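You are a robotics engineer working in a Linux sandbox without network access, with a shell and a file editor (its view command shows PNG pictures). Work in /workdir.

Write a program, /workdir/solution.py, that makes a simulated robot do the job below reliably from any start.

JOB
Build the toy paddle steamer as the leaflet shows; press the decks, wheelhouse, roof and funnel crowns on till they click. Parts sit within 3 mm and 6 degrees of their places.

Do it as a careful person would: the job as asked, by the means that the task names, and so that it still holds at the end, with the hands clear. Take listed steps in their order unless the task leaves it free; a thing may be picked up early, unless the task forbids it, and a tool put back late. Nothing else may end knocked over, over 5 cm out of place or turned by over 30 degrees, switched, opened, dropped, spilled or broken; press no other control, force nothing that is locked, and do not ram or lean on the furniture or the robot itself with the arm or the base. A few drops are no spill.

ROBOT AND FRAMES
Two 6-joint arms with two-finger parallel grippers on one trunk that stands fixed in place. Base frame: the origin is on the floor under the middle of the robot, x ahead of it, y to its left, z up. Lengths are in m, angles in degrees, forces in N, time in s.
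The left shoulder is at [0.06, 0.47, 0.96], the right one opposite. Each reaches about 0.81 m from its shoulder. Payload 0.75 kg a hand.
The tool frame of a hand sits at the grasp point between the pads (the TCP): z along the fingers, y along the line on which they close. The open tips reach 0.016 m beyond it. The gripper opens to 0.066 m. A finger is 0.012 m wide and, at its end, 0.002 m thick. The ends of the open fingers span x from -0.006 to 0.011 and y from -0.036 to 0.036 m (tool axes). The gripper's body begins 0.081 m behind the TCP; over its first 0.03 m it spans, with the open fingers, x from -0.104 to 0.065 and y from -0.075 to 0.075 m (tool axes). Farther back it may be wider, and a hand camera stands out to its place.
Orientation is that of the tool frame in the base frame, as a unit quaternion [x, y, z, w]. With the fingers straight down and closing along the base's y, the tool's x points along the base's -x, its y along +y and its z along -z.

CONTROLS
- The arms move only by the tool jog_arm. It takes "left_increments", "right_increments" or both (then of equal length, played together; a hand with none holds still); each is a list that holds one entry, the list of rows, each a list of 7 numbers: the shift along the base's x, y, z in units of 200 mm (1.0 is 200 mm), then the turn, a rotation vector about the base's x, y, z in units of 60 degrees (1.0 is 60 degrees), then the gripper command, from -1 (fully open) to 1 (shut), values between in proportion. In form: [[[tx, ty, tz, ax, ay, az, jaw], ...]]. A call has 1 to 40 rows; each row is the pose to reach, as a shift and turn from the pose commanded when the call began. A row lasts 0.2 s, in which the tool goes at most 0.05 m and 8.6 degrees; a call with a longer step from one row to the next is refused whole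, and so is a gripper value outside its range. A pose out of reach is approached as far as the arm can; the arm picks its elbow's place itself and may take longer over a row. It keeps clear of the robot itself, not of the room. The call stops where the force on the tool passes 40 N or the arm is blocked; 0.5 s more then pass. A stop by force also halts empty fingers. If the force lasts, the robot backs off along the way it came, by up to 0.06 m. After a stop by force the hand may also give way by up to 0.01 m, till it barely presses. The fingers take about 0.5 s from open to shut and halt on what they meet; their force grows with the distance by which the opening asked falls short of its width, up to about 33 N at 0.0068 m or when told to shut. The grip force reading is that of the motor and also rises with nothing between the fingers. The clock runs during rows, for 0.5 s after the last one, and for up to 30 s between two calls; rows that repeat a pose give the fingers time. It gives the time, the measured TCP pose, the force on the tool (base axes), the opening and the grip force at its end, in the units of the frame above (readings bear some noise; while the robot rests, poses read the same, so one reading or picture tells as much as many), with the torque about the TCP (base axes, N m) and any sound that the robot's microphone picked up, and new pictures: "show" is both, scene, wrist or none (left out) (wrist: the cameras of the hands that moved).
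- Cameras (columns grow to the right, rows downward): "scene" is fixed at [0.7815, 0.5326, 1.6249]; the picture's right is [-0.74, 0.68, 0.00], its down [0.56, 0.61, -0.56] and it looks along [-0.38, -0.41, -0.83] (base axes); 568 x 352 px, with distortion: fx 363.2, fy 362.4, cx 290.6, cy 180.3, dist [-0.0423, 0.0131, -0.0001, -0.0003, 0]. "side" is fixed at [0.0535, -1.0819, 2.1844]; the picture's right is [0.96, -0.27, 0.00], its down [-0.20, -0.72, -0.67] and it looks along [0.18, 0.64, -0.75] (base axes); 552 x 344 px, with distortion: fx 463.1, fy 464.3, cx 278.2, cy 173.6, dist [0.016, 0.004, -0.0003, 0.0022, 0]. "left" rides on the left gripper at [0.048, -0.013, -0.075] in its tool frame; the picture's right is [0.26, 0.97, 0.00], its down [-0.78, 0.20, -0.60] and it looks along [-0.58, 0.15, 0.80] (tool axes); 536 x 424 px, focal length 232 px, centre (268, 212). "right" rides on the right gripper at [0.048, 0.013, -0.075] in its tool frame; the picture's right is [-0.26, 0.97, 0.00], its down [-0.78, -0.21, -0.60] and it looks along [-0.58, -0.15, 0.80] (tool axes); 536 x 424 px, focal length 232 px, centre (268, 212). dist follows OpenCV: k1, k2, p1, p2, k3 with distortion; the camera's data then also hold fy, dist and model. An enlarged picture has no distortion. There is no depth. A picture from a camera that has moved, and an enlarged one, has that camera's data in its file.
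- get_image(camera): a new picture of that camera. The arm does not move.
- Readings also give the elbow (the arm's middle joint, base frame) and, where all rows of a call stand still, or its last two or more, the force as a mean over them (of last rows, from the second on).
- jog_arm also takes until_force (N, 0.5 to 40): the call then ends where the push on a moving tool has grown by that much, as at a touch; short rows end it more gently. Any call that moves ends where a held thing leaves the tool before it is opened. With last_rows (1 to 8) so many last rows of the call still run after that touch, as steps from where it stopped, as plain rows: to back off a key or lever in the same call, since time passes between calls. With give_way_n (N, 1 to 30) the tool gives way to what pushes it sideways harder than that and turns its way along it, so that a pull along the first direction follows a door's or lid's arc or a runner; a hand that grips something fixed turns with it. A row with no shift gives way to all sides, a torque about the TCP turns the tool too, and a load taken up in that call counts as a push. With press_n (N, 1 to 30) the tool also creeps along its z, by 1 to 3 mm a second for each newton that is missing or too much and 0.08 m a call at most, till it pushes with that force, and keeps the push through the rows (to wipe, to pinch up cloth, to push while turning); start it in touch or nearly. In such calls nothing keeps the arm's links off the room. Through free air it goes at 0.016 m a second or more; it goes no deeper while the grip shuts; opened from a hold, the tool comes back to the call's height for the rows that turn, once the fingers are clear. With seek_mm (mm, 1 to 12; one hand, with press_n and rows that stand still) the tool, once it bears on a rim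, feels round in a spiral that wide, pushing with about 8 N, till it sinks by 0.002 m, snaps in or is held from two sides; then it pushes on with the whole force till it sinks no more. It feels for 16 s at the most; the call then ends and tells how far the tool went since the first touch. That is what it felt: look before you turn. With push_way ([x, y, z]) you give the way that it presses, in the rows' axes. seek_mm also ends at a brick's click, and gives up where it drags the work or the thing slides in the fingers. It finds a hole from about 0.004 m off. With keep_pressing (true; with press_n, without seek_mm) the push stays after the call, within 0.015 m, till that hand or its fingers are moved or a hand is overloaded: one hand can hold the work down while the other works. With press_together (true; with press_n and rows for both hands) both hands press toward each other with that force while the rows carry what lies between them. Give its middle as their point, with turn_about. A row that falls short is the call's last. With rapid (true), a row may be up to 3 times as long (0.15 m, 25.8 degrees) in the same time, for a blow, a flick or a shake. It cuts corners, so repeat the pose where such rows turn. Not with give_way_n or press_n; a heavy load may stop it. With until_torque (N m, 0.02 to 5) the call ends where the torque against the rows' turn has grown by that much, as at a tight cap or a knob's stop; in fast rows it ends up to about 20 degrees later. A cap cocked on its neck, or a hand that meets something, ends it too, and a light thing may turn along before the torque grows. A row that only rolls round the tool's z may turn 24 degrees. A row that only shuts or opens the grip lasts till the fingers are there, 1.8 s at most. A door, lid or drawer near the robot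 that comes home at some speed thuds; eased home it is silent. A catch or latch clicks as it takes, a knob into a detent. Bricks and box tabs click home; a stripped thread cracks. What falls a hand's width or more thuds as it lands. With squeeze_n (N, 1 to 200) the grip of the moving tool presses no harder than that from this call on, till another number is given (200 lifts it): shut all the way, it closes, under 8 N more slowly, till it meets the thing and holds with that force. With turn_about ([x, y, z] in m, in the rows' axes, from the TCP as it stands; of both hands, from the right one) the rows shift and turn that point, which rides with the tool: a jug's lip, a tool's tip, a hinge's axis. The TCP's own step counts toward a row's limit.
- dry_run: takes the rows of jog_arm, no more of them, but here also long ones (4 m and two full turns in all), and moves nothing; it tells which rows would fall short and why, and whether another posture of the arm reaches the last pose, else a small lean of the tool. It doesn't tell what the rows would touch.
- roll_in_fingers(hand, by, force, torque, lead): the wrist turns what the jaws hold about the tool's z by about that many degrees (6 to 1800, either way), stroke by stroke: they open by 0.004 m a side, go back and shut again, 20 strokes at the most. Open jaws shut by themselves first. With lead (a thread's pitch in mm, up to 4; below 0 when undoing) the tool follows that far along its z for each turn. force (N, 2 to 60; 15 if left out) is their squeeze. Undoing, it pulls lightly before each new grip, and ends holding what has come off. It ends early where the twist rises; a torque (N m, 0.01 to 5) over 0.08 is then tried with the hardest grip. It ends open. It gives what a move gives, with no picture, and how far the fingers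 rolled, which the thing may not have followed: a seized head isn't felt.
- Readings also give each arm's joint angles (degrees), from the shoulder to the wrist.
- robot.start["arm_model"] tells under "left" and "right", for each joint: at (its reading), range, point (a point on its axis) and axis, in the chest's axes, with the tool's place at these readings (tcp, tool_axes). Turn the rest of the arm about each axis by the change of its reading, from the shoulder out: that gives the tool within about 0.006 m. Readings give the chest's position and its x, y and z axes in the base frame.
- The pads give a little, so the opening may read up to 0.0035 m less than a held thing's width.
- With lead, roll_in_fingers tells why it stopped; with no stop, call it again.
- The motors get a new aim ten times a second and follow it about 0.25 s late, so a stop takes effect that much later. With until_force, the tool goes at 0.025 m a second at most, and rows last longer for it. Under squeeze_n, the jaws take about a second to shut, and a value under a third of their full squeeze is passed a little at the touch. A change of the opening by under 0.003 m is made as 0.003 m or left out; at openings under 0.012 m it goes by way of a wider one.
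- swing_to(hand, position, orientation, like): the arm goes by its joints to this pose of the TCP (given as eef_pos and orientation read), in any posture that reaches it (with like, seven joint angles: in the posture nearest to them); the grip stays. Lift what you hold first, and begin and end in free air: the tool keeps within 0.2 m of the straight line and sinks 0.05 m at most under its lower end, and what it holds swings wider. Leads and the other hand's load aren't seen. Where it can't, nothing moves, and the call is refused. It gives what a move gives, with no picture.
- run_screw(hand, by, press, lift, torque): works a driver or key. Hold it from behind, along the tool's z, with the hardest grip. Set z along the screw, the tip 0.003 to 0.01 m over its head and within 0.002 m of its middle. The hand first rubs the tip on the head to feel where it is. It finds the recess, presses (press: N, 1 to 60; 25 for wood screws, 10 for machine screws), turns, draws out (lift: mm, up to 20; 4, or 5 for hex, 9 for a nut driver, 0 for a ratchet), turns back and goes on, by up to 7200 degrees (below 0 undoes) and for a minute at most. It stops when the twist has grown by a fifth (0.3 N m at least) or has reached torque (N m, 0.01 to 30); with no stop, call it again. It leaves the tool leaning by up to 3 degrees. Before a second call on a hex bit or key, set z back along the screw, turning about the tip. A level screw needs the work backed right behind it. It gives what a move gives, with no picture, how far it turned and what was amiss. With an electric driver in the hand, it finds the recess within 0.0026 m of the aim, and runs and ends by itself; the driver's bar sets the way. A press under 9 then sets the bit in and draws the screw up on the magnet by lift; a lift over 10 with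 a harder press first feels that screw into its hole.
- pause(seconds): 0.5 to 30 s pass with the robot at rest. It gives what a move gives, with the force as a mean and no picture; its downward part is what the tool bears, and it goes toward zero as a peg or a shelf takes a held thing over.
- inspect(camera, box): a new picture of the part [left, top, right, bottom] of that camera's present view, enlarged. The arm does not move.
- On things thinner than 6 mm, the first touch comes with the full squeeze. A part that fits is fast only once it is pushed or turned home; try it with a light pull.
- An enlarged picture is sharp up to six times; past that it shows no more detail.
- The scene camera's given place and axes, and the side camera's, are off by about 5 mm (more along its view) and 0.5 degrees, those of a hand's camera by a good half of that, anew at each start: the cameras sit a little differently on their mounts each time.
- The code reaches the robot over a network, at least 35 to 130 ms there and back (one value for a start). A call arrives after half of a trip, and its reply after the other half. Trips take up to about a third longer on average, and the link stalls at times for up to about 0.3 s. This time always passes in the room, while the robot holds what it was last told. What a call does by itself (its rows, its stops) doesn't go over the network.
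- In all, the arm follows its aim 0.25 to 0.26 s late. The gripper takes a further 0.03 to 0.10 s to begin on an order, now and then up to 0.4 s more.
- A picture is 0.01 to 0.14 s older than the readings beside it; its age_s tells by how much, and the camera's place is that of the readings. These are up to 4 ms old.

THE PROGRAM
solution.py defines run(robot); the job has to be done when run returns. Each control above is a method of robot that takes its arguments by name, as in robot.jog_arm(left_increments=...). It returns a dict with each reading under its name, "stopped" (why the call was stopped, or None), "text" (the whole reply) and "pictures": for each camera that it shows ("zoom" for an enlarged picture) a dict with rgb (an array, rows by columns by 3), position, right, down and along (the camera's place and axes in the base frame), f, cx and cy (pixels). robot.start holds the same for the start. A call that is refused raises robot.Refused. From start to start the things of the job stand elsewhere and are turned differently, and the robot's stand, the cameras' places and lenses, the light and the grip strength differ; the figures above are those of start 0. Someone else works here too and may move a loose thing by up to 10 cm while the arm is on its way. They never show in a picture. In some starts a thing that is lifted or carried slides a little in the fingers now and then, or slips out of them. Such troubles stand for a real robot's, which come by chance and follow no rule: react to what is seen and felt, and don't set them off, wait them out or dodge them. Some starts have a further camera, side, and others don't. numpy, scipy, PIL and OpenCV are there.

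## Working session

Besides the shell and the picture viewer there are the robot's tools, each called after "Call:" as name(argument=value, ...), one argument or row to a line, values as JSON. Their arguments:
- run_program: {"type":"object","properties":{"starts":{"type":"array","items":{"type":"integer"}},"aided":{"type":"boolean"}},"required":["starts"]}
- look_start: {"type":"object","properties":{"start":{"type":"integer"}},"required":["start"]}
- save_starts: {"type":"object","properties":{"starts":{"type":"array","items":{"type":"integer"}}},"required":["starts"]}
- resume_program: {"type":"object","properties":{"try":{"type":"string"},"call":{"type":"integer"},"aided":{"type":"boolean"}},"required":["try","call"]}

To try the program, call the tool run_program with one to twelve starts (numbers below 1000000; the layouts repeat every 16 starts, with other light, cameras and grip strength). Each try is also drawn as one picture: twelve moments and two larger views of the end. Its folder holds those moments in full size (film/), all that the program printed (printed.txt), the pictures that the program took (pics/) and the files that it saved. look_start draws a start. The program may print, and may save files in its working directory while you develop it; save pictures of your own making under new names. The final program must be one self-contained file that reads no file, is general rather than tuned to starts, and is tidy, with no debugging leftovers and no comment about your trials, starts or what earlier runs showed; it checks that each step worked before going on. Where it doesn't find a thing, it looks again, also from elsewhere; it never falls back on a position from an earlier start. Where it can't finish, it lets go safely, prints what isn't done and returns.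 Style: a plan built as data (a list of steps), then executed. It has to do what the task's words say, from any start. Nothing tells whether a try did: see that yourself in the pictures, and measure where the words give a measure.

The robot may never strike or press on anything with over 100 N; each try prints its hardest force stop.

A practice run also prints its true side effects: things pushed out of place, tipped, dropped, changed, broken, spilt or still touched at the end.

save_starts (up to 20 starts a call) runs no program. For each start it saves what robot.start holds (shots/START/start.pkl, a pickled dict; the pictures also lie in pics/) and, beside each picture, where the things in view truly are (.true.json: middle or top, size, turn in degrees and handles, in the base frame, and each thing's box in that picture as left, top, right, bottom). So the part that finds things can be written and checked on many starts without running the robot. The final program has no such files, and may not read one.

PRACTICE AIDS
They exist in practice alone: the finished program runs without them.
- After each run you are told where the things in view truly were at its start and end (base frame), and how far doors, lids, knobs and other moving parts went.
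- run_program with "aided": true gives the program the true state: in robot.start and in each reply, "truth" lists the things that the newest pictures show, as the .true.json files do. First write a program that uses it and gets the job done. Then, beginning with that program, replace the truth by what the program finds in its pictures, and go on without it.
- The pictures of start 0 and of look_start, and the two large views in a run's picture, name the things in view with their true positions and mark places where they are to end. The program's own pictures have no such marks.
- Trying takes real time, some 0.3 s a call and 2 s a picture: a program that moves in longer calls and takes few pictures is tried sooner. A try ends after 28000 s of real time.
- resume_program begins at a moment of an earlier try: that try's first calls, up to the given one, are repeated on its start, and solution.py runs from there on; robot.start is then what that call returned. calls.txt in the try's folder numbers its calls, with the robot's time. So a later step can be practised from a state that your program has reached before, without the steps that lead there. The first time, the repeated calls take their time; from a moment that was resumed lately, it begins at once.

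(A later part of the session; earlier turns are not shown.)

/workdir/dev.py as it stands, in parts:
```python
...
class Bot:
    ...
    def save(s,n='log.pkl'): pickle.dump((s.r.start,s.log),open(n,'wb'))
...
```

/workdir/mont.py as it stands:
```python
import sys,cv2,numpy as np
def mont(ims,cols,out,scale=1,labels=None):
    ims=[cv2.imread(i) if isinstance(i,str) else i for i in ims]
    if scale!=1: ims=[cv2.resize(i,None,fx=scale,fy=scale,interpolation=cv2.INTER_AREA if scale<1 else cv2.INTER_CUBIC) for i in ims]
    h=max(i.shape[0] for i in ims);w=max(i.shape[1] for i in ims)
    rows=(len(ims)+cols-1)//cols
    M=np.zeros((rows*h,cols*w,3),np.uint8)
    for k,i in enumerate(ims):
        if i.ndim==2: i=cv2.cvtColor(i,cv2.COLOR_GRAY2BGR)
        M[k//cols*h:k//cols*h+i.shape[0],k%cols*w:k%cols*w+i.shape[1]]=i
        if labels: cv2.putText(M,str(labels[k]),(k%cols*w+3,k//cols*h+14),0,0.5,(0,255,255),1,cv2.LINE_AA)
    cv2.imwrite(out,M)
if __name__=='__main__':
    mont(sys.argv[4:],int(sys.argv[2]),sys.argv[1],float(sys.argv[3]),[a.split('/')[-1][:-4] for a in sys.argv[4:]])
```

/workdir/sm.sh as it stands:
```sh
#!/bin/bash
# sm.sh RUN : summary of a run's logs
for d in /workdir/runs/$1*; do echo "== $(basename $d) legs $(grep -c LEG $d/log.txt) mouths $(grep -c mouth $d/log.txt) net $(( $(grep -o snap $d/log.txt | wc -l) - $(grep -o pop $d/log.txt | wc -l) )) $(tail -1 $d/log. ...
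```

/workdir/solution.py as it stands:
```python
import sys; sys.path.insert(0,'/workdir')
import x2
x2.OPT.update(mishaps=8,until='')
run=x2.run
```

```bash
cd /workdir && ls && cat sol.sh && cat build.py && wc -l src/*.py
```

```text
__pycache__
ba.py
ba7.pkl
build.py
cal.py
cal0.pkl
cal1.pkl
cal2.pkl
cal3.pkl
col.py
det.py
det2.py
dev.py
diag.py
diag2.py
dims.json
dry.py
e1.py
ed.py
fixed.json
foot.py
heard.py
hunts.py
ims.py
lab.py
lay.py
layouts.pkl
lg.sh
lst.py
m0.pkl
m1.pkl
mklay.py
mon.sh
mont.py
o0
o1
old
ortho.py
ov.py
parts7.pkl
pics
pl.py
plot.py
pshapes.py
rec.py
reg.py
rp
runs
sfm.py
shots
show.py
sm.sh
sol.sh
solution.py
src
start0
stitch.py
sv.py
t1.py
t10.py
t11.py
t12.py
t13.py
t14.py
t15.py
t16.py
t17.py
t18.py
t19.py
t2.py
t20.py
t21.py
t22.py
t23.py
t24.py
t25.py
t26.py
t27.py
t28.py
t29.py
t3.py
t30.py
t31.py
t32.py
t33.py
t34.py
t35.py
t36.py
t37.py
t38.py
t39.py
t4.py
t5.py
t50.py
t51.py
t52.py
t53.py
t54.py
t55.py
t56.py
t57.py
t58.py
t59.py
t6.py
t60.py
t61.py
t62.py
t63.py
t64.py
t65.py
t66.py
t67.py
t68.py
t69.py
t7.py
t70.py
t71.py
t72.py
t73.py
t8.py
t9.py
tp.py
tx.py
txt.py
v
wm.py
x1.py
x2.py
#!/bin/bash
# [M=mishaps] [U=step] sol.sh -> whole run ; sol.sh FOLDER N -> resume from snapshot
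printf "import sys; sys.path.insert(0,'/workdir')\nimport x2\nx2.OPT.update(mishaps=${M:-5},until='$U')\n" > /workdir/solution.py
if [ -z "$1" ]; then echo "run=x2.run" >> /workdir/solution.py
else echo "def run(robot): x2.resume(robot,'$1',$2)" >> /workdir/solution.py; fi
"""Concatenate src into a self-contained file."""
import re,sys
ORDER='a_geom b_solids c_parts d_sight e_belief f_arm g_bench g2_search h_plan i_look j_work'.split()
out=[open('/workdir/src/header.txt').read()]
for f in ORDER:
    L=[l for l in open(f'/workdir/src/{f}.py').read().split('\n') if not re.match(r'from \w+ import \*',l) and '# DEV' not in l]
    out.append('\n'.join(L).strip('\n')+'\n\n\n')
s=''.join(out).rstrip('\n')+'\n'
s=s.replace('def run(robot, Builder=Builder)','def run(robot)')
assert 'note' not in s.replace('denote','') and 'DEV' not in s
open(sys.argv[1] if len(sys.argv)>1 else '/workdir/solution.py','w').write(s)
compile(s,'s','exec'); print(s.count('\n'),'lines; long:',sum(len(l)>120 for l in s.split('\n')))
    95 src/a_geom.py
   178 src/b_solids.py
   212 src/c_parts.py
   274 src/d_sight.py
   158 src/e_belief.py
   164 src/f_arm.py
   286 src/g2_search.py
   152 src/g_bench.py
   438 src/h_plan.py
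   217 src/i_look.py
   438 src/j_work.py
  2612 total
```

```bash
cd /workdir && timeout 500 python det2.py 064 066 2>&1 | tail -30; M=8 ./sol.sh; cat solution.py
```

```text
064_start102 missing []  [616. -42.] hull~ 0.72/0.77 hull~ 0.80/0.77 hull~ 0.80/0.80 paddle wheel~ 0.83/0.77 upper deck 0.67/0.58 upper deck~ 0.75/0.66 wheelhouse~ 0.84/0.86 ballast~ 0.83/0.86 flag~ 0.84/0.85
064_start107 missing []  [678. -39.] hull~ 0.74/0.72 hull~ 0.73/0.73 wheelhouse 0.66/0.58 flag~ 0.89/0.93
064_start113 missing []  [ 589. -150.] hull~ 0.83/0.82 hull~ 0.80/0.82 hull~ 0.81/0.82 paddle wheel~ 0.86/0.87 paddle wheel~ 0.85/0.87 flag~ 0.87/0.84
064_start105 missing []  [615.  48.] hull~ 0.76/0.74 hull~ 0.76/0.76 hull~ 0.83/0.76 paddle wheel~ 0.74/0.79 wheelhouse 0.60/0.58 ballast~ 0.76/0.78 flag 0.46/0.58 flag 0.50/0.58 flag 0.40/0.58 flag 0.35/0.58 flag 0.33/0.58 flag 0.41/0.58 wheelhouse 0.60/0.58 wheelhouse 0.49/0.82 flag 0.45/0.58 flag 0.35/0.58 flag~ 0.78/0.82 wheelhouse 0.62/0.58 wheelhouse~ 0.60/0.60 wheelhouse~ 0.58/0.60 wheelhouse~ 0.58/0.60
064_start115 missing []  [ 630. -148.] hull~ 0.82/0.82 hull~ 0.82/0.82 hull~ 0.81/0.82 paddle wheel~ 0.85/0.84 paddle wheel~ 0.86/0.85 paddle wheel~ 0.87/0.86
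066_start123 missing []  [675. -39.] hull~ 0.83/0.82 hull~ 0.83/0.83 life ring 0.66/0.58 ballast~ 0.85/0.88
066_start120 missing []  [626. -58.] hull~ 0.77/0.76 hull~ 0.77/0.76 hull~ 0.71/0.76 paddle wheel~ 0.84/0.86 ballast~ 0.85/0.86 crown 0.65/0.58
066_start124 missing []  [657.  29.] hull~ 0.78/0.79 hull~ 0.79/0.79 main deck 0.63/0.58 main deck~ 0.71/0.64 mast 0.64/0.58 life ring 0.19/0.58 life ring 0.21/0.58 life ring 0.22/0.58 life ring 0.23/0.58 life ring 0.66/0.62
066_start125 missing []  [600. -67.] hull~ 0.83/0.81 hull~ 0.78/0.81 hull~ 0.83/0.81 main deck 0.60/0.58
066_start126 missing []  [645. -44.] hull~ 0.82/0.82 hull~ 0.79/0.82 flag~ 0.87/0.90
import sys; sys.path.insert(0,'/workdir')
import x2
x2.OPT.update(mishaps=8,until='')
run=x2.run
```

Call:
run_program(
  starts=[149,152,153,154],
)

```text
start 149: the program ran to its end; ended at 876 s after 806 calls; force stops 0; side effects: none; picture: runs/075_start149/film.png
truly, at the start (base frame, m): boat hull middle [0.507, -0.119, 0.768], turned -104.0 degrees; ballast bar middle [0.559, -0.207, 0.751], turned 66.0 degrees; clockwork motor middle [0.445, -0.292, 0.754], turned 110.0 degrees; paddle wheel middle [0.387, -0.139, 0.768], turned -77.0 degrees; deck pillar middle [0.521, 0.121, 0.764], turned -75.0 degrees; deck pillar middle [0.43, 0.033, 0.764], turned 108.0 degrees; deck pillar middle [0.458, -0.081, 0.764], turned 75.0 degrees; deck pillar middle [0.354, 0.143, 0.764], turned -180.0 degrees; boat funnel middle [0.376, -0.329, 0.766], turned 169.0 degrees; boat funnel middle [0.424, -0.434, 0.766], turned 131.0 degrees; boat saloon middle [0.35, 0.051, 0.757], turned -101.0 degrees; boat mast middle [0.475, 0.25, 0.795], turned -101.0 degrees; boat flag middle [0.568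, 0.108, 0.753], turned -33.0 degrees; life ring middle [0.45, 0.123, 0.773], turned -101.0 degrees; main deck middle [0.615, 0.176, 0.753], turned 92.0 degrees; funnel crown middle [0.284, -0.219, 0.751], turned 25.0 degrees
truly, at the end (base frame, m): boat hull middle [0.399, -0.131, 0.768], turned 141.0 degrees; ballast bar middle [0.375, -0.112, 0.755], turned -39.0 degrees; clockwork motor middle [0.443, -0.167, 0.758], turned 141.0 degrees; paddle wheel middle [0.494, -0.211, 0.772], turned 141.0 degrees; deck pillar middle [0.373, -0.086, 0.793], turned -94.0 degrees; deck pillar middle [0.441, -0.19, 0.793], turned 5.0 degrees; deck pillar middle [0.349, -0.115, 0.793], turned 93.0 degrees; boat funnel middle [0.435, -0.161, 0.836], turned -58.0 degrees; boat funnel middle [0.409, -0.14, 0.836], turned 0.0 degrees; boat saloon middle [0.407, -0.138, 0.793], turned 141.0 degrees; boat mast middle [0.328, -0.073, 0.813], turned -79.0 degrees; boat flag middle [0.338, -0.081, 0.851], turned 141.0 degrees; life ring middle [0.307, -0.057, 0.784], turned -112.0 degrees; main deck middle [0.403, -0.135, 0.781], turned 141.0 degrees; funnel crown middle [0.435, -0.161, 0.857], turned -156.0 degrees; funnel crown middle [0.409, -0.14, 0.857], turned 120.0 degrees
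All 19 parts are fitted.
6 of 6 joints have clicked home.

start 152: the program ran to its end; ended at 921 s after 812 calls; force stops 0; side effects: none; picture: runs/075_start152/film.png
truly, at the start (base frame, m): boat hull middle [0.503, -0.08, 0.768], turned -85.0 degrees; ballast bar middle [0.339, 0.041, 0.751], turned 92.0 degrees; clockwork motor middle [0.365, -0.225, 0.754], turned 170.0 degrees; paddle wheel middle [0.398, -0.07, 0.768], turned -71.0 degrees; deck pillar middle [0.325, 0.316, 0.764], turned 150.0 degrees; deck pillar middle [0.464, 0.113, 0.764], turned -101.0 degrees; deck pillar middle [0.304, 0.096, 0.764], turned 12.0 degrees; deck pillar middle [0.38, 0.074, 0.764], turned 89.0 degrees; boat funnel middle [0.44, -0.378, 0.766], turned -77.0 degrees; boat funnel middle [0.376, -0.166, 0.766], turned 161.0 degrees; boat saloon middle [0.463, 0.282, 0.757], turned 87.0 degrees; boat mast middle [0.406, 0.287, 0.795], turned -90.0 degrees; boat flag middle [0.578, 0.078, 0.753], turned -72.0 degrees; life ring middle [0.407, 0.157, 0.773], turned -90.0 degrees; main deck middle [0.542, 0.22, 0.753], turned -96.0 degrees; funnel crown middle [0.372, -0.34, 0.751], turned 56.0 degrees
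truly, at the end (base frame, m): boat hull middle [0.388, -0.032, 0.768], turned 140.0 degrees; ballast bar middle [0.364, -0.012, 0.755], turned -40.0 degrees; clockwork motor middle [0.432, -0.067, 0.758], turned -39.0 degrees; paddle wheel middle [0.483, -0.111, 0.772], turned -40.0 degrees; deck pillar middle [0.339, -0.015, 0.794], turned -7.0 degrees; deck pillar middle [0.363, 0.014, 0.794], turned -107.0 degrees; deck pillar middle [0.454, -0.061, 0.794], turned -9.0 degrees; boat funnel middle [0.398, -0.04, 0.836], turned 153.0 degrees; boat funnel middle [0.425, -0.061, 0.836], turned 37.0 degrees; boat saloon middle [0.396, -0.038, 0.793], turned -39.0 degrees; boat mast middle [0.317, 0.027, 0.813], turned 133.0 degrees; boat flag middle [0.328, 0.019, 0.851], turned 141.0 degrees; life ring middle [0.297, 0.043, 0.784], turned -90.0 degrees; main deck middle [0.392, -0.035, 0.781], turned 140.0 degrees; funnel crown middle [0.425, -0.061, 0.857], turned -7.0 degrees; funnel crown middle [0.398, -0.04, 0.857], turned 100.0 degrees
All 19 parts are fitted.
6 of 6 joints have clicked home.

start 153: the program ran to its end; ended at 905 s after 840 calls; force stops 0; side effects: none; picture: runs/075_start153/film.png
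truly, at the start (base frame, m): boat hull middle [0.526, 0.036, 0.756], turned -85.0 degrees; ballast bar middle [0.32, 0.118, 0.739], turned -167.0 degrees; clockwork motor middle [0.425, 0.035, 0.742], turned -54.0 degrees; paddle wheel middle [0.429, -0.058, 0.756], turned -87.0 degrees; deck pillar middle [0.37, 0.358, 0.752], turned -51.0 degrees; deck pillar middle [0.277, 0.079, 0.752], turned 103.0 degrees; deck pillar middle [0.261, 0.11, 0.752], turned -58.0 degrees; deck pillar middle [0.275, 0.393, 0.752], turned 82.0 degrees; boat funnel middle [0.63, -0.341, 0.754], turned 44.0 degrees; boat funnel middle [0.343, -0.057, 0.754], turned -31.0 degrees; boat saloon middle [0.389, 0.301, 0.745], turned -76.0 degrees; boat mast middle [0.302, 0.354, 0.783], turned -73.0 degrees; boat flag middle [0.412, 0.324, 0.737], turned -52.0 degrees; life ring middle [0.339, 0.229, 0.761], turned -73.0 degrees; main deck middle [0.462, 0.335, 0.741], turned 115.0 degrees; funnel crown middle [0.42, -0.243, 0.739], turned 66.0 degrees
truly, at the end (base frame, m): boat hull middle [0.397, 0.037, 0.756], turned 29.0 degrees; ballast bar middle [0.426, 0.053, 0.743], turned -151.0 degrees; clockwork motor middle [0.348, 0.01, 0.747], turned 29.0 degrees; paddle wheel middle [0.288, -0.022, 0.76], turned -151.0 degrees; deck pillar middle [0.346, -0.013, 0.781], turned -20.0 degrees; deck pillar middle [0.328, 0.021, 0.781], turned 69.0 degrees; deck pillar middle [0.431, 0.077, 0.781], turned -63.0 degrees; deck pillar middle [0.449, 0.044, 0.781], turned -57.0 degrees; boat funnel middle [0.386, 0.03, 0.823], turned 18.0 degrees; boat funnel middle [0.356, 0.014, 0.823], turned -90.0 degrees; boat saloon middle [0.389, 0.033, 0.781], turned -151.0 degrees; boat mast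 middle [0.478, 0.082, 0.801], turned 130.0 degrees; boat flag middle [0.466, 0.076, 0.839], turned 30.0 degrees; life ring middle [0.501, 0.094, 0.772], turned -131.0 degrees; main deck middle [0.393, 0.035, 0.769], turned 29.0 degrees; funnel crown middle [0.356, 0.014, 0.845], turned -175.0 degrees
All 19 parts are fitted.
6 of 6 joints have clicked home.

start 154: the program ran to its end; ended at 1036 s after 899 calls; force stops 0; side effects: none; picture: runs/075_start154/film.png
truly, at the start (base frame, m): boat hull middle [0.587, -0.136, 0.765], turned -79.0 degrees; ballast bar middle [0.475, -0.046, 0.748], turned -166.0 degrees; clockwork motor middle [0.407, -0.111, 0.751], turned 47.0 degrees; paddle wheel middle [0.455, -0.178, 0.765], turned -93.0 degrees; deck pillar middle [0.427, 0.259, 0.761], turned 56.0 degrees; deck pillar middle [0.438, 0.014, 0.761], turned -2.0 degrees; deck pillar middle [0.531, 0.044, 0.761], turned -171.0 degrees; deck pillar middle [0.421, -0.036, 0.761], turned 102.0 degrees; boat funnel middle [0.533, -0.36, 0.763], turned -170.0 degrees; boat funnel middle [0.459, -0.345, 0.763], turned -142.0 degrees; boat saloon middle [0.541, 0.105, 0.754], turned -96.0 degrees; boat mast middle [0.483, 0.177, 0.792], turned -105.0 degrees; boat flag middle [0.444, 0.17, 0.768], turned -141.0 degrees; life ring middle [0.45, 0.051, 0.77], turned -105.0 degrees; main deck middle [0.638, 0.144, 0.75], turned -93.0 degrees; funnel crown middle [0.439, -0.43, 0.748], turned 11.0 degrees
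truly, at the end (base frame, m): boat hull middle [0.468, -0.16, 0.765], turned 148.0 degrees; ballast bar middle [0.44, -0.143, 0.752], turned 148.0 degrees; clockwork motor middle [0.515, -0.19, 0.755], turned -32.0 degrees; paddle wheel middle [0.573, -0.225, 0.769], turned 148.0 degrees; deck pillar middle [0.436, -0.118, 0.79], turned 91.0 degrees; deck pillar middle [0.536, -0.181, 0.79], turned -68.0 degrees; deck pillar middle [0.416, -0.15, 0.79], turned 101.0 degrees; boat funnel middle [0.478, -0.167, 0.832], turned -170.0 degrees; boat funnel middle [0.507, -0.185, 0.832], turned 117.0 degrees; boat saloon middle [0.476, -0.166, 0.79], turned 148.0 degrees; boat mast middle [0.389, -0.111, 0.81], turned -68.0 degrees; boat flag middle [0.4, -0.118, 0.848], turned 148.0 degrees; life ring middle [0.368, -0.097, 0.781], turned -169.0 degrees; main deck middle [0.472, -0.163, 0.778], turned 148.0 degrees; funnel crown middle [0.478, -0.167, 0.854], turned -126.0 degrees; funnel crown middle [0.507, -0.185, 0.854], turned -161.0 degrees
All 19 parts are fitted.
6 of 6 joints have clicked home.
```

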